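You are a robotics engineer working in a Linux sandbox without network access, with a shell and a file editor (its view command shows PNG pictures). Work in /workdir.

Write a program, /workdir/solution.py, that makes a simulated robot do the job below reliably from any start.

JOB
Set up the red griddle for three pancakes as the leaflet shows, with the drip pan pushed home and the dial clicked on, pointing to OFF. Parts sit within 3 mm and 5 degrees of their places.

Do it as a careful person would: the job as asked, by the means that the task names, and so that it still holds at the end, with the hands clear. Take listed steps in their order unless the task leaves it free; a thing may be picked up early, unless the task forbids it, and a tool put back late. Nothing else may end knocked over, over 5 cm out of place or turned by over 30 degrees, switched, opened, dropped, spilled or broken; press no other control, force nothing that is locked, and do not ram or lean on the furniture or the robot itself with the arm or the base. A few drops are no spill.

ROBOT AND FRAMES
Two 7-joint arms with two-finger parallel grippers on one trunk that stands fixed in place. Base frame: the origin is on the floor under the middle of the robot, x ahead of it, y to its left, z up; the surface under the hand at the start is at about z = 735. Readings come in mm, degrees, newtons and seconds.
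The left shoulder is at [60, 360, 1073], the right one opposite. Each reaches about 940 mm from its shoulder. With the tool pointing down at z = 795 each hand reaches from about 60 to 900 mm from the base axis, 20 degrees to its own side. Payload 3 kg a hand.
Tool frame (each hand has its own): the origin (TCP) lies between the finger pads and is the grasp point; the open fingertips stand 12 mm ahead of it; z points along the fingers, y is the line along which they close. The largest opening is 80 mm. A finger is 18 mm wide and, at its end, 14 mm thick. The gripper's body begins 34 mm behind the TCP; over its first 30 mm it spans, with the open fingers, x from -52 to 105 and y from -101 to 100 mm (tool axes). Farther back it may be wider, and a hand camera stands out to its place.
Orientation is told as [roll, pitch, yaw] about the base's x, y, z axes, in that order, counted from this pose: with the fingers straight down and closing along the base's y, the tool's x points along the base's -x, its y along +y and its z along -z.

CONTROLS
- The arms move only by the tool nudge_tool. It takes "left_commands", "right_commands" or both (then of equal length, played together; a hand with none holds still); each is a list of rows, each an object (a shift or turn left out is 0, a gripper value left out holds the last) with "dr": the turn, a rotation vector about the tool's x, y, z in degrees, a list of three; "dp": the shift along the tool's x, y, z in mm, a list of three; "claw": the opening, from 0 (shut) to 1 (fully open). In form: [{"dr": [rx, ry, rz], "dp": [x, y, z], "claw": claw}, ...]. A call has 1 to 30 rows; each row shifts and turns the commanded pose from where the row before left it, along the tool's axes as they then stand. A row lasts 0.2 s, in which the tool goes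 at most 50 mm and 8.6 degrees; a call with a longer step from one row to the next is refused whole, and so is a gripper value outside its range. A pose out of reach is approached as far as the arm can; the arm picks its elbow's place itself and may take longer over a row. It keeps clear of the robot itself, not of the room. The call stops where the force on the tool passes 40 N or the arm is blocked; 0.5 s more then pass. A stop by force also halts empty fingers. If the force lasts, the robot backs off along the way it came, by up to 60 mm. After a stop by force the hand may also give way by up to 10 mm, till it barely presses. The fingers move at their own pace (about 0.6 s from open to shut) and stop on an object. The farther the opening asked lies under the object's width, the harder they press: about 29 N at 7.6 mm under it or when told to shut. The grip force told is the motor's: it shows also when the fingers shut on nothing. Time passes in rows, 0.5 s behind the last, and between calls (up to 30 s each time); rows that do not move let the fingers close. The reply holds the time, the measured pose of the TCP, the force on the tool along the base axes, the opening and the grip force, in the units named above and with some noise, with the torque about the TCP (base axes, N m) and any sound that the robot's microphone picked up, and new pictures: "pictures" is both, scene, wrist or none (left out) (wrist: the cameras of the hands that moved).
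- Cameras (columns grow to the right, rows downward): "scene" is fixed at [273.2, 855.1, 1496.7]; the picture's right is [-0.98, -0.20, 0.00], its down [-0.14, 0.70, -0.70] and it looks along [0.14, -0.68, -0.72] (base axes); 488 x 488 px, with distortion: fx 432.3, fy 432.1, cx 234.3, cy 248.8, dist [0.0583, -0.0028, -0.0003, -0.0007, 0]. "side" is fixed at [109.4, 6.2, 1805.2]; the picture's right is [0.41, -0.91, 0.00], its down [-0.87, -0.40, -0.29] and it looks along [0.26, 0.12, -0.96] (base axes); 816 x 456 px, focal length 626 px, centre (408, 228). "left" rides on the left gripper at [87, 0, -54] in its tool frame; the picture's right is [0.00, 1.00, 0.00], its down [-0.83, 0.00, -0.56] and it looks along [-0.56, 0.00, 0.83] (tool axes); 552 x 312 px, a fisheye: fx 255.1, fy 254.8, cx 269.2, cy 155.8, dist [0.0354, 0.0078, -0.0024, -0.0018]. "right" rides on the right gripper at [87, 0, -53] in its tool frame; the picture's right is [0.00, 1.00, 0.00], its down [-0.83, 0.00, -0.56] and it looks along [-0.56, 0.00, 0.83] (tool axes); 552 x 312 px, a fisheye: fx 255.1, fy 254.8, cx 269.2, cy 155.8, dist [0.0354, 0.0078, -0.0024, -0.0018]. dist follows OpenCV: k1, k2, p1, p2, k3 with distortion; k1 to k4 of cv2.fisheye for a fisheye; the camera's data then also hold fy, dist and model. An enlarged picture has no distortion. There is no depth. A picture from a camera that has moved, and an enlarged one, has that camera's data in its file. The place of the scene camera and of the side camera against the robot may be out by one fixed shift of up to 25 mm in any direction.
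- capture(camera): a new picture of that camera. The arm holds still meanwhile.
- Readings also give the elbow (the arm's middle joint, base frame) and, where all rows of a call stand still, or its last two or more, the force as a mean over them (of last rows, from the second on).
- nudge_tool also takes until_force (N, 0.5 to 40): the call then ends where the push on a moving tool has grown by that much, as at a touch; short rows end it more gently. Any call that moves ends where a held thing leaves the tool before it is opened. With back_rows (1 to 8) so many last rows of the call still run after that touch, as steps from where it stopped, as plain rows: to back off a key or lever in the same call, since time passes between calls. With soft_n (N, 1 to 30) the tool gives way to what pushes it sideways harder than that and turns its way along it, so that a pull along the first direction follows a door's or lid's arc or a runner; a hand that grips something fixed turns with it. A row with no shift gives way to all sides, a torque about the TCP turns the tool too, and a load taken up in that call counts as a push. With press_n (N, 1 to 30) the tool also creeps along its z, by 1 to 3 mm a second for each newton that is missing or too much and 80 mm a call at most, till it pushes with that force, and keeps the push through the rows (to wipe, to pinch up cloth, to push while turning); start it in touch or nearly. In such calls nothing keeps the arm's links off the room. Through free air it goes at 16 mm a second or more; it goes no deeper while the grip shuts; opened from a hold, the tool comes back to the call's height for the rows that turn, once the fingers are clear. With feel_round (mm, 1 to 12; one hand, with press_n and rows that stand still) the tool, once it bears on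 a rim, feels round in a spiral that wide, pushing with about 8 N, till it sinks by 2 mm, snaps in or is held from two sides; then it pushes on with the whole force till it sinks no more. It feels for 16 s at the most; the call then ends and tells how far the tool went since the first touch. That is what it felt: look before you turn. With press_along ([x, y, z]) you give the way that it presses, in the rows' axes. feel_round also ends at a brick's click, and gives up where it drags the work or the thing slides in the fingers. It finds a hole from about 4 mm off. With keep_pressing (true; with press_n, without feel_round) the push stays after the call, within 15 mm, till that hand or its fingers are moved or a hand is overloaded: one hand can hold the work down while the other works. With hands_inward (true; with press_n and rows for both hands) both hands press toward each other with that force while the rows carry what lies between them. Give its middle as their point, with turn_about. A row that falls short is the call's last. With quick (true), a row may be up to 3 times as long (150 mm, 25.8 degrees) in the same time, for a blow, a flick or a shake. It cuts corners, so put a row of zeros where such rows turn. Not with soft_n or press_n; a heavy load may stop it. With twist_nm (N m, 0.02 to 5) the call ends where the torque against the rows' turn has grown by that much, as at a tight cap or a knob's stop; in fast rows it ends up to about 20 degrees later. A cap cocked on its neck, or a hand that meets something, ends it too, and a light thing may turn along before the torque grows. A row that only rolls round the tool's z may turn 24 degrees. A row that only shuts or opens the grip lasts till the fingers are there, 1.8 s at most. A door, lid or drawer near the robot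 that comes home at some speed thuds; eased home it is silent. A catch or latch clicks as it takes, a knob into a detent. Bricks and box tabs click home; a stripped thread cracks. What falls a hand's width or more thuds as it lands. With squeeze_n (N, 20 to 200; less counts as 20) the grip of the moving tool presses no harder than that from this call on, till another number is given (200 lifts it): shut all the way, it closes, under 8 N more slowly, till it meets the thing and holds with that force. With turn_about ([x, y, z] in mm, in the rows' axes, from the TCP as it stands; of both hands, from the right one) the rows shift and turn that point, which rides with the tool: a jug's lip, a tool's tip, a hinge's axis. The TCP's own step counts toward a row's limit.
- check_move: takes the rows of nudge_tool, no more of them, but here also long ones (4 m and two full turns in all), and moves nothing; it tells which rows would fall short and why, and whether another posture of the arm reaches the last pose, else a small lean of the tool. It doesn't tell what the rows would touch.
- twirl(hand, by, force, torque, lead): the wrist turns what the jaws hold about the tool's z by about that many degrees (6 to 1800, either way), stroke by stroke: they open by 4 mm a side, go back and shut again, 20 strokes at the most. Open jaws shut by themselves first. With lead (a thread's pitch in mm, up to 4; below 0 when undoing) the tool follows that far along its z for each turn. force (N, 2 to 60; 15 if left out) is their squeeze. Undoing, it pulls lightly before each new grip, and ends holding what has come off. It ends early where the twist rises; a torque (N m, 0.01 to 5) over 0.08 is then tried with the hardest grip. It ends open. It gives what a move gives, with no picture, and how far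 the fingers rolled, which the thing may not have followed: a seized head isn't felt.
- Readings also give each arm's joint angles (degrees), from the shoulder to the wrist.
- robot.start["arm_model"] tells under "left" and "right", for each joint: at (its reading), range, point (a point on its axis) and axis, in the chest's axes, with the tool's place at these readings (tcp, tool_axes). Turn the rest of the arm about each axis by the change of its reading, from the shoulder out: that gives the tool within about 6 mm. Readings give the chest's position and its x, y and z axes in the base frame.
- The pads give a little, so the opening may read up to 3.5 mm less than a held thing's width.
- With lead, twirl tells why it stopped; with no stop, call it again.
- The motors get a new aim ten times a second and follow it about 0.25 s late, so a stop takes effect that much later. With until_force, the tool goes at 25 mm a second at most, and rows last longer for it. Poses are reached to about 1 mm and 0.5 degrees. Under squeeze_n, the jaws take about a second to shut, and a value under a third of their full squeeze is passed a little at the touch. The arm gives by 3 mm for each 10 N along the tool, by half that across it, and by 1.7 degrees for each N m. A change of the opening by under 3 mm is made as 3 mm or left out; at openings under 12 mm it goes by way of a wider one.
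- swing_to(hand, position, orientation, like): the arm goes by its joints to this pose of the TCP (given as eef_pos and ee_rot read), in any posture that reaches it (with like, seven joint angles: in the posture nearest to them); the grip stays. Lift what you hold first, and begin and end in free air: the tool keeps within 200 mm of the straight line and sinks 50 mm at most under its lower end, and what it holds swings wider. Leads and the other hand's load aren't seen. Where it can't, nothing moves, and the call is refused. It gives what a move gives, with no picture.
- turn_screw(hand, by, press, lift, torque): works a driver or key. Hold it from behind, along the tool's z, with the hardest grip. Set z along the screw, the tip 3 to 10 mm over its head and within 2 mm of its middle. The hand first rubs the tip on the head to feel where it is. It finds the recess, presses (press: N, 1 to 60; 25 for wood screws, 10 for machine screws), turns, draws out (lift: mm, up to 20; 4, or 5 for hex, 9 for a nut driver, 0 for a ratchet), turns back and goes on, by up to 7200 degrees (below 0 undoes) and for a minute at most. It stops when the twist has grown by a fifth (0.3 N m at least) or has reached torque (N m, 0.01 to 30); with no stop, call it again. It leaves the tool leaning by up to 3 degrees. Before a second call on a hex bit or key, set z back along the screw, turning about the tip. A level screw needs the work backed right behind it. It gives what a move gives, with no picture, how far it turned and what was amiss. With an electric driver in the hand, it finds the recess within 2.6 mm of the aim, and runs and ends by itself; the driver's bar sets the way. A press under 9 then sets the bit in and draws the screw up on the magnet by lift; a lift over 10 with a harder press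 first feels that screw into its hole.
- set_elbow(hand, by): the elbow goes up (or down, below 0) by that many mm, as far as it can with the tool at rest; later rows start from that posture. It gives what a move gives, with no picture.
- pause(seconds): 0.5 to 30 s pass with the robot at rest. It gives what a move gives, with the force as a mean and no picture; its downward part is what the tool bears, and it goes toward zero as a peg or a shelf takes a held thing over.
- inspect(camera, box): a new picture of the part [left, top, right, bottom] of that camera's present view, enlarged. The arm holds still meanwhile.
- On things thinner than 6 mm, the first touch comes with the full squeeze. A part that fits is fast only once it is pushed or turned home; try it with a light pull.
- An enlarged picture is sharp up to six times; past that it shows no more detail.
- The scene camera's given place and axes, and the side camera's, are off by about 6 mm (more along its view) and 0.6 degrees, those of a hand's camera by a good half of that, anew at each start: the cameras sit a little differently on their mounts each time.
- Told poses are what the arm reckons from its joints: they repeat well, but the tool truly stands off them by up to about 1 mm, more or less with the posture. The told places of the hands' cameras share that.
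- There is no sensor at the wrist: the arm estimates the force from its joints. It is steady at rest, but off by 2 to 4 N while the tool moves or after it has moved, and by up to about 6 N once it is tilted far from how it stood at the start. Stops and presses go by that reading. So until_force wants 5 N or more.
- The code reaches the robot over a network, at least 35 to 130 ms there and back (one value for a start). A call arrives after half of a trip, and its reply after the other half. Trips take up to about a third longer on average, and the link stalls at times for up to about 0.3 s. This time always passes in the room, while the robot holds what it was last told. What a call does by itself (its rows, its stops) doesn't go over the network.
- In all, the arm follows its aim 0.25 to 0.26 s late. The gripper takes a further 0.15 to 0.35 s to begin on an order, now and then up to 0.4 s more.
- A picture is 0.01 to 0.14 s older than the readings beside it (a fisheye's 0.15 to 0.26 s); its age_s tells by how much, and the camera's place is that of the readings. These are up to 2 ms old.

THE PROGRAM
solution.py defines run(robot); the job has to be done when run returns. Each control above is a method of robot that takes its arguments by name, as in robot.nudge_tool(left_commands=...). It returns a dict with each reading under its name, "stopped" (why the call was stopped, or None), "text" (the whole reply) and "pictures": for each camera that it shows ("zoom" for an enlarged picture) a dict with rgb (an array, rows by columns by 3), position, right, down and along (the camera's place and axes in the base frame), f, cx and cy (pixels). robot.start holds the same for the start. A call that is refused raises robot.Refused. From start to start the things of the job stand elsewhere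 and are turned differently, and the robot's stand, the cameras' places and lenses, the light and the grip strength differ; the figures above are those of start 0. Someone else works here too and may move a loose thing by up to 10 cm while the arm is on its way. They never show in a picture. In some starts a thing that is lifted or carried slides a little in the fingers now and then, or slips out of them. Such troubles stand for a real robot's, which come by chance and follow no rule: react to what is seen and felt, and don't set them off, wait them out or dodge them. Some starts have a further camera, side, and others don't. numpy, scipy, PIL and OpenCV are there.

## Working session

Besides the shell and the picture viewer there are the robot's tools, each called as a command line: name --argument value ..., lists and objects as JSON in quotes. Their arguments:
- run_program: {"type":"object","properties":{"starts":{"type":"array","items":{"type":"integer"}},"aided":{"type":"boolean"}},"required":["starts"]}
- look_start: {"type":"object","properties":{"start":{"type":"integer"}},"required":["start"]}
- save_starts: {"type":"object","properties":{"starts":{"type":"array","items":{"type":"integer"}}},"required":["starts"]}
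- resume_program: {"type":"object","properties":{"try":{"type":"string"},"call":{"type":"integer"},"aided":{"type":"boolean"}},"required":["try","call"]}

Start 0 reads:
t: 0.0
left_eef_pos: [598.5, 237.9, 1099.2]
left_ee_rot: [0.0, 0.0, 0.0]
left_contact_force: [0.0, 0.0, 0.0]
left_moment: [0.0, 0.0, 0.0]
left_grip_width: 80.0
left_grip_force: 0.1
left_joint angles: [8.6, -0.4, 4.2, 114.8, 0.0, 65.6, 12.8]
left_elbow: [138.1, 341.8, 1390.0]
right_eef_pos: [488.5, -233.7, 1068.6]
right_ee_rot: [-0.1, 0.1, 0.1]
right_contact_force: [0.0, 0.0, 0.0]
right_moment: [0.0, 0.0, 0.0]
right_grip_width: 80.0
right_grip_force: 0.1
right_joint angles: [8.0, -17.2, 8.0, 137.5, 2.7, 59.7, 14.2]
right_elbow: [43.0, -351.0, 1398.9]
chest position: [-0.1, 0.1, 1072.9]
chest axes: [[1.0, 0.0004, 0.0], [-0.0004, 1.0, 0.0], [0.0, 0.0, 1.0]]
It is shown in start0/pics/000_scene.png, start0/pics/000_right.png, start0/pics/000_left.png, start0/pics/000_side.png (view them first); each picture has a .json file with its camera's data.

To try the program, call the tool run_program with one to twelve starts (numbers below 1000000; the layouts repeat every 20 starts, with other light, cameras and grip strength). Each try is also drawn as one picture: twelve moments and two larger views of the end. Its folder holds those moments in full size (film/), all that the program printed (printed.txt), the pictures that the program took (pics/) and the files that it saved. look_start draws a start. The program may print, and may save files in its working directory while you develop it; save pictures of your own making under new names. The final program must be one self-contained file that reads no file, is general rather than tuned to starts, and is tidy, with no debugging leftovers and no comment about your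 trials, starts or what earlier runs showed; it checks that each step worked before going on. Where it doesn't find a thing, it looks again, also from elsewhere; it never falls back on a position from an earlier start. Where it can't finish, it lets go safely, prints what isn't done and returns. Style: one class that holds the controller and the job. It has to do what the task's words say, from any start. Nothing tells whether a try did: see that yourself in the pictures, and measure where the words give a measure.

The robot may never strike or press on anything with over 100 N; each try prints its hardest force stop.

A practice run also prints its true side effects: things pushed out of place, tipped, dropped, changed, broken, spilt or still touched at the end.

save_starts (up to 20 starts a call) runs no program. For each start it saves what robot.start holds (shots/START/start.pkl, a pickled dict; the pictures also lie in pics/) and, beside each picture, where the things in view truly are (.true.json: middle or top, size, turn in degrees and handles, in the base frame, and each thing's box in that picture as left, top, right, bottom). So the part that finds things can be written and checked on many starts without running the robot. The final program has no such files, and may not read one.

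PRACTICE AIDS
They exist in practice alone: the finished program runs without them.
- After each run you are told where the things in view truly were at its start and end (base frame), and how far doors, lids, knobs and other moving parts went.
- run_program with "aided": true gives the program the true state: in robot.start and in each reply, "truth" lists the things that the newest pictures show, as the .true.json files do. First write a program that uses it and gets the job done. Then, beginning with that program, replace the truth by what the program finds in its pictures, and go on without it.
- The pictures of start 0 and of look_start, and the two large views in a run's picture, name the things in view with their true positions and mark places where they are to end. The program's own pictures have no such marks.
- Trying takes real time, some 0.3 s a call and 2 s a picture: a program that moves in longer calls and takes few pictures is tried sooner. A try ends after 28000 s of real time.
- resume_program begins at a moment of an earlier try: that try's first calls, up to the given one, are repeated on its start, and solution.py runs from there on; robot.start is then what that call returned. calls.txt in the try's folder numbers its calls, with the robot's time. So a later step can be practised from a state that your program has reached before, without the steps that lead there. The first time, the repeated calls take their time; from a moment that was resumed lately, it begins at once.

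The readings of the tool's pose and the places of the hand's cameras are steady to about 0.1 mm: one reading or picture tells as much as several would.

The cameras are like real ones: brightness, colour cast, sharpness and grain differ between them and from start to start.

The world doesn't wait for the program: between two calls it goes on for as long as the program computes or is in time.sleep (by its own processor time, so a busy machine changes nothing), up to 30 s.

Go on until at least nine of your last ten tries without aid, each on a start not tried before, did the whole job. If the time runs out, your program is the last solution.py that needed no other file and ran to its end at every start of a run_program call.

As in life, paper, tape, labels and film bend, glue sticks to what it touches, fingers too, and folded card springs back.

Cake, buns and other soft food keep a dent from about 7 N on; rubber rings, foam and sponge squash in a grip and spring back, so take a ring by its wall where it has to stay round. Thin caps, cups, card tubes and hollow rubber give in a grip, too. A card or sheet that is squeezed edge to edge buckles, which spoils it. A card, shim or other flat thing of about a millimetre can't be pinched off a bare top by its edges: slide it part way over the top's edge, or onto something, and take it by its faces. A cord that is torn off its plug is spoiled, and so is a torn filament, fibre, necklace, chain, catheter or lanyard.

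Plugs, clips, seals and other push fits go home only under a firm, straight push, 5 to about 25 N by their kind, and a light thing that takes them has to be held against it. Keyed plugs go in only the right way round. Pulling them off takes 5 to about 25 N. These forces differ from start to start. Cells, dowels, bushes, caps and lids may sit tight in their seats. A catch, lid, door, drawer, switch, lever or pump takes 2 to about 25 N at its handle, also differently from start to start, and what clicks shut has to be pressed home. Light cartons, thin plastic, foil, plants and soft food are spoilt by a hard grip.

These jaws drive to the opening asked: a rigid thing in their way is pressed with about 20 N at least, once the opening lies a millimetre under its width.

```bash
cd /workdir; ls -laR . | head -50; for f in start0/pics/*.json; do echo $f; cat $f; echo; done; nproc; free -g; python3 -V
```

```text
.:
total 16
drwxr-xr-x  4 agent agent 4096 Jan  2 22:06 .
drwxr-xr-x 22 root  root  4096 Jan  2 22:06 ..
drwxr-xr-x  2 agent agent 4096 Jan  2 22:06 pics
drwxr-xr-x  3 agent agent 4096 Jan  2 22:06 start0

./pics:
total 8
drwxr-xr-x 2 agent agent 4096 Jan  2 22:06 .
drwxr-xr-x 4 agent agent 4096 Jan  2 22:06 ..

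./start0:
total 12
drwxr-xr-x 3 agent agent 4096 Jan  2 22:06 .
drwxr-xr-x 4 agent agent 4096 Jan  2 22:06 ..
drwxr-xr-x 2 agent agent 4096 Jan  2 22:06 pics

./start0/pics:
total 1496
drwxr-xr-x 2 agent agent   4096 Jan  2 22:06 .
drwxr-xr-x 3 agent agent   4096 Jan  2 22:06 ..
-rw-r--r-- 1 agent agent    267 Jan  1  1970 000_left.json
-rw-r--r-- 1 agent agent 245595 Jan  1  1970 000_left.png
-rw-r--r-- 1 agent agent    268 Jan  1  1970 000_right.json
-rw-r--r-- 1 agent agent 302566 Jan  1  1970 000_right.png
-rw-r--r-- 1 agent agent    276 Jan  1  1970 000_scene.json
-rw-r--r-- 1 agent agent 351632 Jan  1  1970 000_scene.png
-rw-r--r-- 1 agent agent    194 Jan  1  1970 000_side.json
-rw-r--r-- 1 agent agent 603828 Jan  1  1970 000_side.png
start0/pics/000_left.json
{"position": [511.7, 238.7, 1153.5], "right": [0.0002, 1.0, 0.0003], "down": [0.8265, -0.0002, 0.563], "along": [0.563, 0.0001, -0.8265], "f": 255.1, "cx": 269.2, "cy": 155.8, "fy": 254.8, "dist": [0.0354, 0.0078, -0.0024, -0.0018], "model": "fisheye", "age_s": 0.21}
start0/pics/000_right.json
{"position": [401.9, -233.2, 1122.3], "right": [0.0, 1.0, -0.0006], "down": [0.8275, 0.0003, 0.5614], "along": [0.5614, -0.0006, -0.8275], "f": 255.1, "cx": 269.2, "cy": 155.8, "fy": 254.8, "dist": [0.0354, 0.0078, -0.0024, -0.0018], "model": "fisheye", "age_s": 0.17}
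start0/pics/000_scene.json
{"position": [273.2, 855.1, 1496.7], "right": [-0.9805, -0.1965, 0.0], "down": [-0.1409, 0.7033, -0.6968], "along": [0.1369, -0.6832, -0.7172], "f": 432.3, "cx": 234.3, "cy": 248.8, "fy": 432.1, "dist": [0.0583, -0.0028, -0.0003, -0.0007, 0], "model": "radial", "age_s": 0.02}
start0/pics/000_side.json
{"position": [109.4, 6.2, 1805.2], "right": [0.4147, -0.9099, 0.0], "down": [-0.8714, -0.3972, -0.2879], "along": [0.2619, 0.1194, -0.9577], "f": 626.4, "cx": 408.0, "cy": 228.0, "age_s": 0.027}
2
               total        used        free      shared  buff/cache   available
Mem:               3           0           3           0           0           3
Swap:              0           0           0
Python 3.13.15
```

View /workdir/start0/pics/000_scene.png

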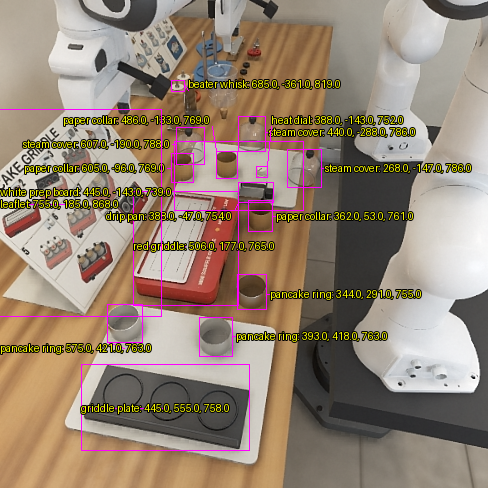

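View /workdir/start0/pics/000_side.png

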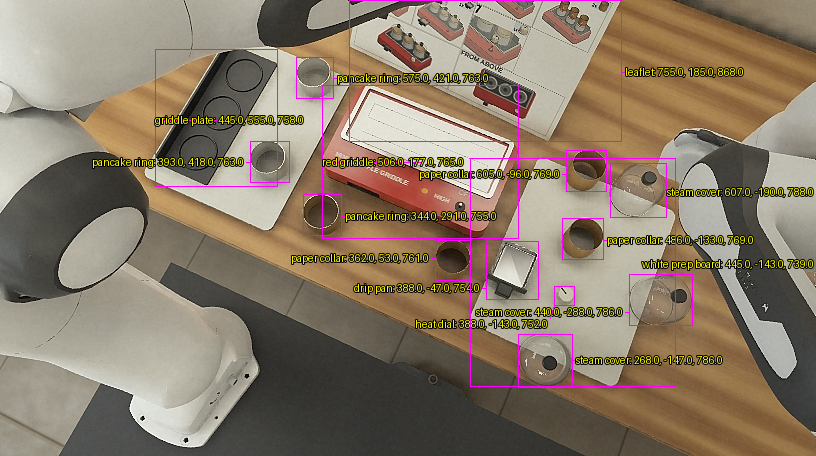

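View /workdir/start0/pics/000_left.png

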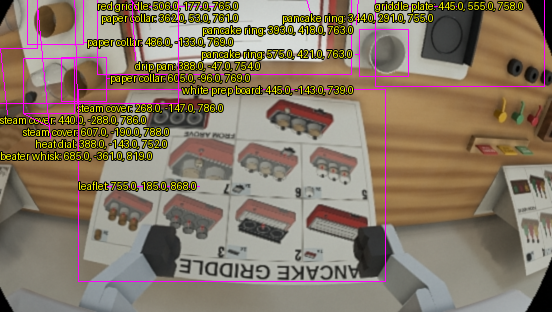

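View /workdir/start0/pics/000_right.png

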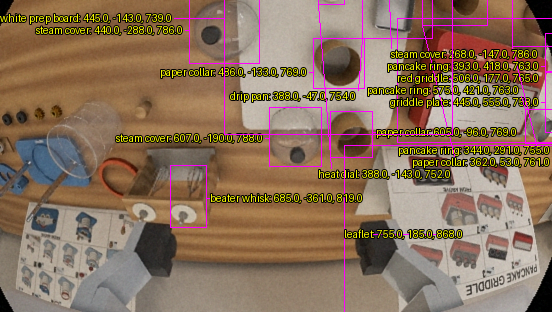

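save_starts --starts '[0,1,2,3,4,5,6,7,8,9,10,11,12,13,14,15,16,17,18,19]'

```text
shots/0: start.pkl, pics/000_scene.true.json, pics/000_right.true.json, pics/000_left.true.json, pics/000_side.true.json
shots/1: start.pkl, pics/000_scene.true.json, pics/000_right.true.json, pics/000_left.true.json, pics/000_side.true.json
shots/2: start.pkl, pics/000_scene.true.json, pics/000_right.true.json, pics/000_left.true.json, pics/000_side.true.json
shots/3: start.pkl, pics/000_scene.true.json, pics/000_right.true.json, pics/000_left.true.json, pics/000_side.true.json
shots/4: start.pkl, pics/000_scene.true.json, pics/000_right.true.json, pics/000_left.true.json, pics/000_side.true.json
shots/5: start.pkl, pics/000_scene.true.json, pics/000_right.true.json, pics/000_left.true.json, pics/000_side.true.json
shots/6: start.pkl, pics/000_scene.true.json, pics/000_right.true.json, pics/000_left.true.json, pics/000_side.true.json
shots/7: start.pkl, pics/000_scene.true.json, pics/000_right.true.json, pics/000_left.true.json, pics/000_side.true.json
shots/8: start.pkl, pics/000_scene.true.json, pics/000_right.true.json, pics/000_left.true.json, pics/000_side.true.json
shots/9: start.pkl, pics/000_scene.true.json, pics/000_right.true.json, pics/000_left.true.json, pics/000_side.true.json
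shots/10: start.pkl, pics/000_scene.true.json, pics/000_right.true.json, pics/000_left.true.json, pics/000_side.true.json
shots/11: start.pkl, pics/000_scene.true.json, pics/000_right.true.json, pics/000_left.true.json, pics/000_side.true.json
shots/12: start.pkl, pics/000_scene.true.json, pics/000_right.true.json, pics/000_left.true.json, pics/000_side.true.json
shots/13: start.pkl, pics/000_scene.true.json, pics/000_right.true.json, pics/000_left.true.json, pics/000_side.true.json
shots/14: start.pkl, pics/000_scene.true.json, pics/000_right.true.json, pics/000_left.true.json, pics/000_side.true.json
shots/15: start.pkl, pics/000_scene.true.json, pics/000_right.true.json, pics/000_left.true.json, pics/000_side.true.json
shots/16: start.pkl, pics/000_scene.true.json, pics/000_right.true.json, pics/000_left.true.json, pics/000_side.true.json
shots/17: start.pkl, pics/000_scene.true.json, pics/000_right.true.json, pics/000_left.true.json, pics/000_side.true.json
shots/18: start.pkl, pics/000_scene.true.json, pics/000_right.true.json, pics/000_left.true.json, pics/000_side.true.json
shots/19: start.pkl, pics/000_scene.true.json, pics/000_right.true.json, pics/000_left.true.json, pics/000_side.true.json
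```

```bash
cd /workdir; ls shots/0 shots/0/pics; python3 -c "
import pickle,json
s=pickle.load(open('shots/0/start.pkl','rb'))
for k,v in s.items():
    if k=='pictures':
        for c,p in v.items(): print(c,{a:(b if a!='rgb' else b.shape) for a,b in p.items()})
    else: print(k,repr(v)[:3000])
"; cat shots/0/pics/000_side.true.json
```

```text
shots/0:
pics
start.pkl

shots/0/pics:
000_left.json
000_left.png
000_left.true.json
000_right.json
000_right.png
000_right.true.json
000_scene.json
000_scene.png
000_scene.true.json
000_side.json
000_side.png
000_side.true.json
stopped None
text 't: 0.0\nleft_eef_pos: [598.5, 237.9, 1099.2]\nleft_ee_rot: [0.0, 0.0, 0.0]\nleft_contact_force: [0.0, 0.0, 0.0]\nleft_moment: [0.0, 0.0, 0.0]\nleft_grip_width: 80.0\nleft_grip_force: 0.1\nleft_joint angles: [8.6, -0.4, 4.2, 114.8, 0.0, 65.6, 12.8]\nleft_elbow: [138.1, 341.8, 1390.0]\nright_eef_pos: [488.5, -233.7, 1068.6]\nright_ee_rot: [-0.1, 0.1, 0.1]\nright_contact_force: [0.0, 0.0, 0.0]\nright_moment: [0.0, 0.0, 0.0]\nright_grip_width: 80.0\nright_grip_force: 0.1\nright_joint angles: [8.0, -17.2, 8.0, 137.5, 2.7, 59.7, 14.2]\nright_elbow: [43.0, -351.0, 1398.9]\nchest position: [-0.1, 0.1, 1072.9]\nchest axes: [[1.0, 0.0004, 0.0], [-0.0004, 1.0, 0.0], [0.0, 0.0, 1.0]]'
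t 0.0
left_eef_pos [598.5, 237.9, 1099.2]
left_ee_rot [0.0, 0.0, 0.0]
left_contact_force [0.0, 0.0, 0.0]
left_moment [0.0, 0.0, 0.0]
left_grip_width 80.0
left_grip_force 0.1
left_joint angles [8.6, -0.4, 4.2, 114.8, 0.0, 65.6, 12.8]
left_elbow [138.1, 341.8, 1390.0]
right_eef_pos [488.5, -233.7, 1068.6]
right_ee_rot [-0.1, 0.1, 0.1]
right_contact_force [0.0, 0.0, 0.0]
right_moment [0.0, 0.0, 0.0]
right_grip_width 80.0
right_grip_force 0.1
right_joint angles [8.0, -17.2, 8.0, 137.5, 2.7, 59.7, 14.2]
right_elbow [43.0, -351.0, 1398.9]
chest position [-0.1, 0.1, 1072.9]
chest axes [[1.0, 0.0004, 0.0], [-0.0004, 1.0, 0.0], [0.0, 0.0, 1.0]]
scene {'position': array([ 273.2,  855.1, 1496.7]), 'right': array([-0.9805, -0.1965,  0.    ]), 'down': array([-0.1409,  0.7033, -0.6968]), 'along': array([ 0.1369, -0.6832, -0.7172]), 'f': 432.3, 'cx': 234.3, 'cy': 248.8, 'fy': 432.1, 'dist': array([ 0.0583, -0.0028, -0.0003, -0.0007,  0.    ]), 'model': 'radial', 'age_s': 0.02, 'rgb': (488, 488, 3)}
right {'position': array([ 401.9, -233.2, 1122.3]), 'right': array([ 0.e+00,  1.e+00, -6.e-04]), 'down': array([8.275e-01, 3.000e-04, 5.614e-01]), 'along': array([ 5.614e-01, -6.000e-04, -8.275e-01]), 'f': 255.1, 'cx': 269.2, 'cy': 155.8, 'fy': 254.8, 'dist': array([ 0.0354,  0.0078, -0.0024, -0.0018]), 'model': 'fisheye', 'age_s': 0.17, 'rgb': (312, 552, 3)}
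left {'position': array([ 511.7,  238.7, 1153.5]), 'right': array([2.e-04, 1.e+00, 3.e-04]), 'down': array([ 8.265e-01, -2.000e-04,  5.630e-01]), 'along': array([ 5.630e-01,  1.000e-04, -8.265e-01]), 'f': 255.1, 'cx': 269.2, 'cy': 155.8, 'fy': 254.8, 'dist': array([ 0.0354,  0.0078, -0.0024, -0.0018]), 'model': 'fisheye', 'age_s': 0.21, 'rgb': (312, 552, 3)}
side {'position': array([ 109.4,    6.2, 1805.2]), 'right': array([ 0.4147, -0.9099,  0.    ]), 'down': array([-0.8714, -0.3972, -0.2879]), 'along': array([ 0.2619,  0.1194, -0.9577]), 'f': 626.4, 'cx': 408.0, 'cy': 228.0, 'age_s': 0.027, 'rgb': (456, 816, 3)}
arm_model {'left': {'at': [8.58, -0.38, 4.19, 114.76, 0.05, 65.61, 12.77], 'range': [[-164.0, 164.0], [-99.0, 99.0], [-164.0, 164.0], [6.0, 174.0], [-164.0, 164.0], [-33.0, 179.0], [-209.0, 119.0]], 'point': [[60.0, 360.0, 0.0], [60.0, 360.0, 0.0], [57.9, 360.3, 316.0], [138.4, 342.1, 316.5], [512.7, 257.3, 233.2], [512.7, 257.3, 233.2], [598.6, 237.8, 126.2]], 'axis': [[0.0, 0.0, -1.0], [0.1491, 0.9888, 0.0], [0.0065, -0.001, -1.0], [0.221, 0.9753, 0.0005], [-0.8884, 0.2011, 0.4128], [0.2207, 0.9753, -0.0003], [-0.0001, 0.0003, 1.0]], 'slides': [False, False, False, False, False, False, False], 'tcp': [598.6, 237.8, 26.2], 'tool_axes': [[-1.0, -0.0004, -0.0001], [-0.0004, 1.0, -0.0003], [0.0001, -0.0003, -1.0]]}, 'right': {'at': [7.99, -17.23, 7.98, 137.5, 2.67, 59.67, 14.23], 'range': [[-164.0, 164.0], [-99.0, 99.0], [-164.0, 164.0], [6.0, 174.0], [-164.0, 164.0], [-33.0, 179.0], [-209.0, 119.0]], 'point': [[60.0, -360.0, 0.0], [60.0, -360.0, 0.0], [-32.7, -373.0, 301.8], [43.0, -350.8, 326.0], [403.5, -255.3, 202.8], [403.5, -255.3, 202.8], [488.6, -233.8, 95.7]], 'axis': [[0.0, 0.0, 1.0], [-0.1391, 0.9903, 0.0], [-0.2933, -0.0412, 0.9551], [-0.269, 0.9623,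 -0.0411], [0.836, 0.2121, -0.506], [-0.2464, 0.9692, -0.0009], [-0.0011, -0.0012, -1.0]], 'slides': [False, False, False, False, False, False, False], 'tcp': [488.5, -233.9, -4.3], 'tool_axes': [[-1.0, -0.0007, 0.0011], [-0.0007, 1.0, -0.0012], [-0.0011, -0.0012, -1.0]]}}
{"time_s": 0.0, "things": [{"name": "red griddle", "centre": [506.0, 177.0, 765.0], "size": [310.0, 177.0, 60.0], "yaw": -89.0, "tilt": 0, "foot_top_z": [735.0, 794.0], "box": [322, 85, 518, 238]}, {"name": "griddle plate", "centre": [445.0, 555.0, 758.0], "size": [270.0, 100.0, 30.0], "yaw": 0.0, "tilt": 0, "foot_top_z": [743.0, 773.0], "box": [155, 49, 277, 186]}, {"name": "pancake ring", "centre": [344.0, 291.0, 755.0], "size": [62.0, 62.0, 40.0], "yaw": -49.0, "tilt": 0, "foot_top_z": [735.0, 775.0], "box": [303, 194, 341, 235]}, {"name": "paper collar", "centre": [362.0, 53.0, 761.0], "size": [57.0, 57.0, 52.0], "yaw": -3.0, "tilt": 0, "foot_top_z": [735.0, 787.0], "box": [435, 240, 470, 280]}, {"name": "steam cover", "centre": [268.0, -147.0, 786.0], "size": [78.0, 78.0, 90.0], "yaw": 104.0, "tilt": 11, "foot_top_z": [733.0, 839.0], "box": [518, 334, 572, 387]}, {"name": "pancake ring", "centre": [393.0, 418.0, 763.0], "size": [62.0, 62.0, 40.0], "yaw": -115.0, "tilt": 0, "foot_top_z": [743.0, 783.0], "box": [250, 141, 289, 182]}, {"name": "paper collar", "centre": [486.0, -133.0, 769.0], "size": [57.0, 57.0, 52.0], "yaw": 116.0, "tilt": 0, "foot_top_z": [743.0, 795.0], "box": [562, 218, 603, 259]}, {"name": "steam cover", "centre": [440.0, -288.0, 786.0], "size": [78.0, 78.0, 90.0], "yaw": -164.0, "tilt": 10, "foot_top_z": [733.0, 839.0], "box": [629, 274, 692, 325]}, {"name": "pancake ring", "centre": [575.0, 421.0, 763.0], "size": [62.0, 62.0, 40.0], "yaw": -90.0, "tilt": 0, "foot_top_z": [743.0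, 783.0], "box": [296, 57, 333, 98]}, {"name": "paper collar", "centre": [605.0, -96.0, 769.0], "size": [57.0, 57.0, 52.0], "yaw": -15.0, "tilt": 0, "foot_top_z": [743.0, 795.0], "box": [566, 150, 606, 191]}, {"name": "steam cover", "centre": [607.0, -190.0, 788.0], "size": [78.0, 78.0, 90.0], "yaw": 174.0, "tilt": 0, "foot_top_z": [743.0, 833.0], "box": [610, 163, 666, 217]}, {"name": "drip pan", "centre": [388.0, -47.0, 754.0], "size": [70.0, 92.0, 22.0], "yaw": -90.0, "tilt": 0, "foot_top_z": [743.0, 765.0], "box": [486, 241, 538, 299]}, {"name": "heat dial", "centre": [388.0, -143.0, 752.0], "size": [32.0, 32.0, 18.0], "yaw": -29.0, "tilt": 0, "foot_top_z": [743.0, 761.0], "box": [554, 286, 574, 305]}, {"name": "leaflet", "centre": [755.0, 185.0, 868.0], "size": [420.0, 193.0, 265.0], "yaw": -94.0, "tilt": 0, "foot_top_z": [735.0, 1000.0], "box": [349, 0, 621, 141]}, {"name": "white prep board", "centre": [445.0, -143.0, 739.0], "size": [260.0, 330.0, 8.0], "yaw": -90.0, "tilt": 0, "foot_top_z": [735.0, 743.0], "box": [470, 158, 675, 386]}, {"name": "beater whisk", "centre": [685.0, -361.0, 819.0], "size": [40.0, 40.0, 140.0], "yaw": -90.0, "tilt": 0, "foot_top_z": [749.0, 889.0]}]}
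```

```bash
cd /workdir; cat > /tmp/a.py <<'E'
import pickle,json,glob
import numpy as np
for i in range(20):
    s=pickle.load(open(f'shots/{i}/start.pkl','rb'))
    th={}
    for f in glob.glob(f'shots/{i}/pics/*.true.json'):
        for t in json.load(open(f))['things']:
            th[(t['name'],tuple(t['centre']))]=t
    print('== start',i,[k for k in ('scene','side','left','right') if k in s], s['left_eef_pos'],s['right_eef_pos'],s['scene']['position'], s['side']['position'] if 'side' in s else None)
    for k in sorted(th):
        t=th[k]; print('   ',t['name'],t['centre'],t['size'],t['yaw'],t['tilt'],t['foot_top_z'],{a:b for a,b in t.items() if a not in('name','centre','size','yaw','tilt','foot_top_z','box')})
E
python3 /tmp/a.py | head -130
```

```text
Traceback (most recent call last):
  File "/tmp/a.py", line 9, in <module>
    print('== start',i,[k for k in ('scene','side','left','right') if k in s], s['left_eef_pos'],s['right_eef_pos'],s['scene']['position'], s['side']['position'] if 'side' in s else None)
                                                                                                                    ~^^^^^^^^^
KeyError: 'scene'
```

```bash
cd /workdir; cat > /tmp/b.py <<'E'
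import pickle,cv2
import numpy as np
for grp in range(4):
  ims=[]
  for i in range(grp*5,grp*5+5):
    s=pickle.load(open(f'shots/{i}/start.pkl','rb'))
    row=[]
    for c in ('scene','side'):
        im=s[c]['rgb'] if c in s else np.zeros((456,816,3),np.uint8)
        print(i,c,im.shape, s[c]['f'] if c in s else None, s['left']['rgb'].shape, s['left']['f'])
        h=400; im=cv2.resize(im,(int(im.shape[1]*h/im.shape[0]),h),interpolation=cv2.INTER_AREA); row.append(im)
    r=np.hstack(row); r=np.pad(r,((0,0),(0,max(0,1500-r.shape[1])),(0,0)))[:,:1500]
    ims.append(r)
  cv2.imwrite(f'/tmp/m{grp}.png',np.vstack(ims)[...,::-1])
E
python3 /tmp/b.py
```

```text
Traceback (most recent call last):
  File "/tmp/b.py", line 10, in <module>
    print(i,c,im.shape, s[c]['f'] if c in s else None, s['left']['rgb'].shape, s['left']['f'])
                                                       ~^^^^^^^^
KeyError: 'left'
```

```bash
cd /workdir; sed -i "s/s=pickle.load(open(f'shots\/{i}\/start.pkl','rb'))/s=pickle.load(open(f'shots\/{i}\/start.pkl','rb')); s.update(s['pictures'])/" /tmp/a.py /tmp/b.py; python3 /tmp/a.py | head -110; python3 /tmp/b.py
```

```text
== start 0 ['scene', 'side', 'left', 'right'] [598.5, 237.9, 1099.2] [488.5, -233.7, 1068.6] [ 273.2  855.1 1496.7] [ 109.4    6.2 1805.2]
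    beater whisk [685.0, -361.0, 819.0] [40.0, 40.0, 140.0] -90.0 0 [749.0, 889.0] {}
    drip pan [388.0, -47.0, 754.0] [70.0, 92.0, 22.0] -90.0 0 [743.0, 765.0] {}
    griddle plate [445.0, 555.0, 758.0] [270.0, 100.0, 30.0] 0.0 0 [743.0, 773.0] {}
    heat dial [388.0, -143.0, 752.0] [32.0, 32.0, 18.0] -29.0 0 [743.0, 761.0] {}
    leaflet [755.0, 185.0, 868.0] [420.0, 193.0, 265.0] -94.0 0 [735.0, 1000.0] {}
    pancake ring [344.0, 291.0, 755.0] [62.0, 62.0, 40.0] -49.0 0 [735.0, 775.0] {}
    pancake ring [393.0, 418.0, 763.0] [62.0, 62.0, 40.0] -115.0 0 [743.0, 783.0] {}
    pancake ring [575.0, 421.0, 763.0] [62.0, 62.0, 40.0] -90.0 0 [743.0, 783.0] {}
    paper collar [362.0, 53.0, 761.0] [57.0, 57.0, 52.0] -3.0 0 [735.0, 787.0] {}
    paper collar [486.0, -133.0, 769.0] [57.0, 57.0, 52.0] 116.0 0 [743.0, 795.0] {}
    paper collar [605.0, -96.0, 769.0] [57.0, 57.0, 52.0] -15.0 0 [743.0, 795.0] {}
    red griddle [506.0, 177.0, 765.0] [310.0, 177.0, 60.0] -89.0 0 [735.0, 794.0] {}
    steam cover [268.0, -147.0, 786.0] [78.0, 78.0, 90.0] 104.0 11 [733.0, 839.0] {}
    steam cover [440.0, -288.0, 786.0] [78.0, 78.0, 90.0] -164.0 10 [733.0, 839.0] {}
    steam cover [607.0, -190.0, 788.0] [78.0, 78.0, 90.0] 174.0 0 [743.0, 833.0] {}
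    white prep board [445.0, -143.0, 739.0] [260.0, 330.0, 8.0] -90.0 0 [735.0, 743.0] {}
== start 1 ['scene', 'side', 'left', 'right'] [591.3, 270.0, 1005.2] [537.4, -219.3, 1056.5] [ -39.5 1167.9 1683.4] [ 600.7   34.4 2218.6]
    beater whisk [735.0, -311.0, 819.0] [40.0, 40.0, 140.0] -90.0 0 [749.0, 889.0] {}
    drip pan [369.0, 70.0, 751.0] [70.0, 92.0, 22.0] 24.0 5 [735.0, 767.0] {}
    griddle plate [603.0, 634.0, 758.0] [270.0, 100.0, 30.0] 169.0 0 [743.0, 773.0] {}
    heat dial [457.0, 24.0, 752.0] [32.0, 32.0, 18.0] -173.0 0 [743.0, 761.0] {}
    leaflet [827.0, 271.0, 868.0] [420.0, 193.0, 265.0] -94.0 0 [735.0, 1000.0] {}
    pancake ring [375.0, 349.0, 755.0] [62.0, 62.0, 40.0] 62.0 0 [735.0, 775.0] {}
    pancake ring [436.0, 475.0, 763.0] [62.0, 62.0, 40.0] 36.0 0 [743.0, 783.0] {}
    pancake ring [633.0, 438.0, 763.0] [62.0, 62.0, 40.0] 106.0 0 [743.0, 783.0] {}
    paper collar [413.0, -93.0, 769.0] [57.0, 57.0, 52.0] -172.0 0 [743.0, 795.0] {}
    paper collar [520.0, -91.0, 769.0] [57.0, 57.0, 52.0] 21.0 0 [743.0, 795.0] {}
    paper collar [672.0, -55.0, 767.0] [57.0, 57.0, 52.0] -115.0 14 [733.0, 801.0] {}
    red griddle [551.0, 225.0, 765.0] [310.0, 177.0, 60.0] -90.0 0 [735.0, 794.0] {}
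    steam cover [393.0, -222.0, 788.0] [78.0, 78.0, 90.0] 69.0 0 [743.0, 833.0] {}
    steam cover [495.0, -179.0, 788.0] [78.0, 78.0, 90.0] -90.0 0 [743.0, 833.0] {}
    steam cover [602.0, -222.0, 788.0] [78.0, 78.0, 90.0] -115.0 0 [743.0, 833.0] {}
    white prep board [495.0, -93.0, 739.0] [260.0, 330.0, 8.0] -90.0 0 [735.0, 743.0] {}
== start 2 ['scene', 'side', 'left', 'right'] [475.2, 264.4, 1036.6] [591.4, -203.8, 995.3] [ -99.7 -300.3 1469.2] [  88.4  202.  2166.1]
    beater whisk [785.0, -311.0, 819.0] [40.0, 40.0, 140.0] -90.0 0 [749.0, 889.0] {}
    drip pan [488.0, 3.0, 754.0] [70.0, 92.0, 22.0] -90.0 0 [743.0, 765.0] {}
    griddle plate [645.0, 647.0, 758.0] [270.0, 100.0, 30.0] -171.0 0 [743.0, 773.0] {}
    heat dial [610.0, 34.0, 752.0] [32.0, 32.0, 18.0] 109.0 0 [743.0, 761.0] {}
    pancake ring [440.0, 475.0, 763.0] [62.0, 62.0, 40.0] -90.0 0 [743.0, 783.0] {}
    pancake ring [525.0, 442.0, 763.0] [62.0, 62.0, 40.0] -25.0 0 [743.0, 783.0] {}
    pancake ring [662.0, 448.0, 763.0] [62.0, 62.0, 40.0] -115.0 0 [743.0, 783.0] {}
    paper collar [437.0, -79.0, 769.0] [57.0, 57.0, 52.0] -90.0 0 [743.0, 795.0] {}
    paper collar [545.0, -82.0, 769.0] [57.0, 57.0, 52.0] -90.0 0 [743.0, 795.0] {}
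    paper collar [685.0, -79.0, 769.0] [57.0, 57.0, 52.0] -94.0 0 [743.0, 795.0] {}
    red griddle [594.0, 228.0, 765.0] [310.0, 177.0, 60.0] -91.0 0 [735.0, 794.0] {}
    steam cover [433.0, -179.0, 788.0] [78.0, 78.0, 90.0] -90.0 0 [743.0, 833.0] {}
    steam cover [556.0, -237.0, 786.0] [78.0, 78.0, 90.0] -104.0 10 [734.0, 839.0] {}
    steam cover [683.0, -188.0, 788.0] [78.0, 78.0, 90.0] -88.0 0 [743.0, 833.0] {}
    white prep board [545.0, -93.0, 739.0] [260.0, 330.0, 8.0] -90.0 0 [735.0, 743.0] {}
    wooden crank knob [660.0, -390.0, 753.0] [25.0, 25.0, 36.0] -90.0 0 [735.0, 770.0] {}
== start 3 ['scene', 'side', 'left', 'right'] [485.1, 284.8, 1055.0] [623.6, -278.4, 1037.7] [-158.3 1082.2 1724.7] [ 655.4  351.8 2216.7]
    beater whisk [685.0, -429.0, 819.0] [40.0, 40.0, 140.0] -90.0 0 [749.0, 889.0] {}
    beater whisk [685.0, -361.0, 819.0] [40.0, 40.0, 140.0] -90.0 0 [749.0, 889.0] {}
    drip pan [329.0, -62.0, 754.0] [70.0, 92.0, 22.0] 130.0 0 [743.0, 765.0] {}
    griddle plate [545.0, 598.0, 758.0] [270.0, 100.0, 30.0] 12.0 0 [743.0, 773.0] {}
    heat dial [515.0, -47.0, 752.0] [32.0, 32.0, 18.0] -65.0 0 [743.0, 761.0] {}
    pancake ring [353.0, 352.0, 761.0] [62.0, 62.0, 40.0] -126.0 12 [732.0, 790.0] {}
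    pancake ring [459.0, 392.0, 763.0] [62.0, 62.0, 40.0] 78.0 0 [743.0, 783.0] {}
    pancake ring [550.0, 425.0, 763.0] [62.0, 62.0, 40.0] -90.0 0 [743.0, 783.0] {}
    paper collar [336.0, 52.0, 761.0] [57.0, 57.0, 52.0] -179.0 0 [735.0, 787.0] {}
    paper collar [445.0, -132.0, 769.0] [57.0, 57.0, 52.0] -90.0 0 [743.0, 795.0] {}
    paper collar [582.0, -66.0, 769.0] [57.0, 57.0, 52.0] -87.0 0 [743.0, 795.0] {}
    red griddle [518.0, 165.0, 765.0] [310.0, 177.0, 60.0] -95.0 0 [735.0, 794.0] {}
    steam cover [278.0, -274.0, 785.0] [78.0, 78.0, 90.0] 131.0 7 [735.0, 834.0] {}
    steam cover [478.0, -241.0, 788.0] [78.0, 78.0, 90.0] 151.0 0 [743.0, 833.0] {}
    steam cover [589.0, -273.0, 785.0] [78.0, 78.0, 90.0] 179.0 9 [733.0, 838.0] {}
    whisk rack [685.0, -395.0, 800.0] [136.0, 76.0, 130.0] -90.0 0 [735.0, 865.0] {}
== start 4 ['scene', 'side', 'left', 'right'] [552.6, 213.4, 1011.8] [499.7, -284.3, 1034.7] [ 127.1  857.6 1490.5] [ 125.9   22.4 2180.3]
    beater whisk [735.0, -411.0, 819.0] [40.0, 40.0, 140.0] -90.0 0 [749.0, 889.0] {}
    drip pan [375.0, -38.0, 752.0] [70.0, 92.0, 22.0] -163.0 7 [734.0, 769.0] {}
    griddle plate [599.0, 583.0, 757.0] [270.0, 100.0, 30.0] -172.0 6 [735.0, 779.0] {}
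    heat dial [584.0, -94.0, 752.0] [32.0, 32.0, 18.0] -19.0 0 [743.0, 761.0] {}
    leaflet [824.0, 191.0, 868.0] [420.0, 193.0, 265.0] -89.0 0 [735.0, 1000.0] {}
    pancake ring [401.0, 285.0, 759.0] [62.0, 62.0, 40.0] -122.0 8 [733.0, 785.0] {}
    pancake ring [404.0, 386.0, 763.0] [62.0, 62.0, 40.0] 125.0 0 [743.0, 783.0] {}
    pancake ring [523.0, 365.0, 763.0] [62.0, 62.0, 40.0] 50.0 0 [743.0, 783.0] {}
    paper collar [390.0, -174.0, 769.0] [57.0, 57.0, 52.0] -89.0 0 [743.0, 795.0] {}
    paper collar [498.0, -175.0, 769.0] [57.0, 57.0, 52.0] -89.0 0 [743.0, 795.0] {}
    paper collar [606.0, -170.0, 769.0] [57.0, 57.0, 52.0] -89.0 0 [743.0, 795.0] {}
    red griddle [562.0, 135.0, 765.0] [310.0, 177.0, 60.0] -90.0 0 [735.0, 794.0] {}
    steam cover [324.0, -269.0, 787.0] [78.0, 78.0, 90.0] 28.0 11 [732.0, 841.0] {}
    steam cover [456.0, -277.0, 788.0] [78.0, 78.0, 90.0] -20.0 0 [743.0, 833.0] {}
    steam cover [612.0, -269.0, 788.0] [78.0, 78.0, 90.0] -89.0 0 [743.0, 833.0] {}
    white prep board [498.0, -186.0, 739.0] [260.0, 330.0, 8.0] -89.0 0 [735.0, 743.0] {}
== start 5 ['scene', 'side', 'left', 'right'] [546.6, 308.6, 1073.1] [575.0, -220.5, 1004.5] [ 336.4 1071.8 1424.1] [ 813.3  615.  2132.4]
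    beater whisk [735.0, -379.0, 819.0] [40.0, 40.0, 140.0] -90.0 0 [749.0, 889.0] {}
    beater whisk [735.0, -311.0, 819.0] [40.0, 40.0, 140.0] -90.0 0 [749.0, 889.0] {}
    drip pan [401.0, 51.0, 753.0] [70.0, 92.0, 22.0] 2.0 9 [735.0, 771.0] {}
    griddle plate [438.0, 656.0, 758.0] [270.0, 100.0, 30.0] 21.0 0 [743.0, 773.0] {}
    heat dial [478.0, 23.0, 752.0] [32.0, 32.0, 18.0] -124.0 0 [743.0, 761.0] {}
    pancake ring [398.0, 367.0, 755.0] [62.0, 62.0, 40.0] -68.0 0 [735.0, 775.0] {}
    pancake ring [403.0, 477.0, 763.0] [62.0, 62.0, 40.0] -78.0 0 [743.0, 783.0] {}
    pancake ring [600.0, 475.0, 763.0] [62.0, 62.0, 40.0] -90.0 0 [743.0, 783.0] {}
    paper collar [388.0, -74.0, 769.0] [57.0, 57.0, 52.0] -91.0 0 [743.0, 795.0] {}
    paper collar [476.0, -96.0, 769.0] [57.0, 57.0, 52.0] -2.0 0 [743.0, 795.0] {}
    paper collar [620.0, -92.0, 769.0] [57.0, 57.0, 52.0] 88.0 0 [743.0, 795.0] {}
    red griddle [556.0, 232.0, 765.0] [310.0, 177.0, 60.0] -91.0 0 [735.0, 794.0] {}
    steam cover [382.0, -174.0, 788.0] [78.0, 78.0, 90.0] -91.0 0 [743.0, 833.0] {}
    steam cover [487.0, -197.0, 788.0] [78.0, 78.0, 90.0] -26.0 0 [743.0, 833.0] {}
    steam cover [608.0, -186.0, 788.0] [78.0, 78.0, 90.0] 10.0 0 [743.0, 833.0] {}
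    whisk rack [735.0, -345.0, 800.0] [136.0, 76.0, 130.0] -90.0 0 [735.0, 865.0] {}
== start 6 ['scene', 'side', 'left', 'right'] [605.3, 240.3, 1020.5] [569.3, -206.9, 1072.9] [ 136.3  787.7 1548.7] [ 116.4  -17.3 1800.3]
    beater whisk [685.0, -361.0, 819.0] [40.0, 40.0, 140.0] -90.0 0 [749.0, 889.0] {}
    drip pan [331.0, -15.0, 754.0] [70.0, 92.0, 22.0] -160.0 0 [743.0, 765.0] {}
    griddle plate [502.0, 569.0, 758.0] [270.0, 100.0, 30.0] 178.0 0 [743.0, 773.0] {}
    heat dial [410.0, -32.0, 752.0] [32.0, 32.0, 18.0] -83.0 0 [743.0, 761.0] {}
    leaflet [743.0, 243.0, 868.0] [420.0, 193.0, 265.0] -88.0 0 [735.0, 1000.0] {}
    pancake ring [325.0, 354.0, 762.0] [62.0, 62.0, 40.0] 79.0 13 [734.0, 789.0] {}
    pancake ring [448.0, 427.0, 763.0] [62.0, 62.0, 40.0] 20.0 0 [743.0, 783.0] {}
0 scene (488, 488, 3) 432.3 (312, 552, 3) 255.1
0 side (456, 816, 3) 626.4 (312, 552, 3) 255.1
1 scene (488, 488, 3) 671.8 (312, 552, 3) 255.1
1 side (456, 816, 3) 626.4 (312, 552, 3) 255.1
2 scene (488, 488, 3) 487.0 (312, 552, 3) 255.1
2 side (456, 816, 3) 626.4 (312, 552, 3) 255.1
3 scene (488, 488, 3) 671.8 (312, 552, 3) 255.1
3 side (456, 816, 3) 610.9 (312, 552, 3) 255.1
4 scene (488, 488, 3) 454.1 (312, 552, 3) 255.1
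4 side (456, 816, 3) 626.4 (312, 552, 3) 255.1
5 scene (488, 488, 3) 462.8 (312, 552, 3) 255.1
5 side (456, 816, 3) 626.4 (312, 552, 3) 255.1
6 scene (488, 488, 3) 488.2 (312, 552, 3) 255.1
6 side (456, 816, 3) 566.2 (312, 552, 3) 255.1
7 scene (488, 488, 3) 523.2 (312, 552, 3) 255.1
7 side (456, 816, 3) 626.4 (312, 552, 3) 255.1
8 scene (488, 488, 3) 570.6 (312, 552, 3) 255.1
8 side (456, 816, 3) 626.4 (312, 552, 3) 255.1
9 scene (488, 488, 3) 475.6 (312, 552, 3) 255.1
9 side (456, 816, 3) 548.8 (312, 552, 3) 255.1
10 scene (488, 488, 3) 456.5 (312, 552, 3) 255.1
10 side (456, 816, 3) 626.4 (312, 552, 3) 255.1
11 scene (488, 488, 3) 503.3 (312, 552, 3) 255.1
11 side (456, 816, 3) 551.4 (312, 552, 3) 255.1
12 scene (488, 488, 3) 520.6 (312, 552, 3) 255.1
12 side (456, 816, 3) 626.4 (312, 552, 3) 255.1
13 scene (488, 488, 3) 671.8 (312, 552, 3) 255.1
13 side (456, 816, 3) 523.9 (312, 552, 3) 255.1
14 scene (488, 488, 3) 616.6 (312, 552, 3) 255.1
14 side (456, 816, 3) 527.3 (312, 552, 3) 255.1
15 scene (488, 488, 3) 491.1 (312, 552, 3) 255.1
15 side (456, 816, 3) 583.3 (312, 552, 3) 255.1
16 scene (488, 488, 3) 545.5 (312, 552, 3) 255.1
16 side (456, 816, 3) 459.1 (312, 552, 3) 255.1
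17 scene (488, 488, 3) 499.5 (312, 552, 3) 255.1
17 side (456, 816, 3) 577.0 (312, 552, 3) 255.1
18 scene (488, 488, 3) 458.5 (312, 552, 3) 255.1
18 side (456, 816, 3) 626.4 (312, 552, 3) 255.1
19 scene (488, 488, 3) 451.2 (312, 552, 3) 255.1
19 side (456, 816, 3) 626.4 (312, 552, 3) 255.1Traceback (most recent call last):
  File "/tmp/a.py", line 11, in <module>
    t=th[k]; print('   ',t['name'],t['centre'],t['size'],t['yaw'],t['tilt'],t['foot_top_z'],{a:b for a,b in t.items() if a not in('name','centre','size','yaw','tilt','foot_top_z','box')})
             ~~~~~^^^^^^^^^^^^^^^^^^^^^^^^^^^^^^^^^^^^^^^^^^^^^^^^^^^^^^^^^^^^^^^^^^^^^^^^^^^^^^^^^^^^^^^^^^^^^^^^^^^^^^^^^^^^^^^^^^^^^^^^^^^^^^^^^^^^^^^^^^^^^^^^^^^^^^^^^^^^^^^^^^^^^^^^^
BrokenPipeError: [Errno 32] Broken pipe
```

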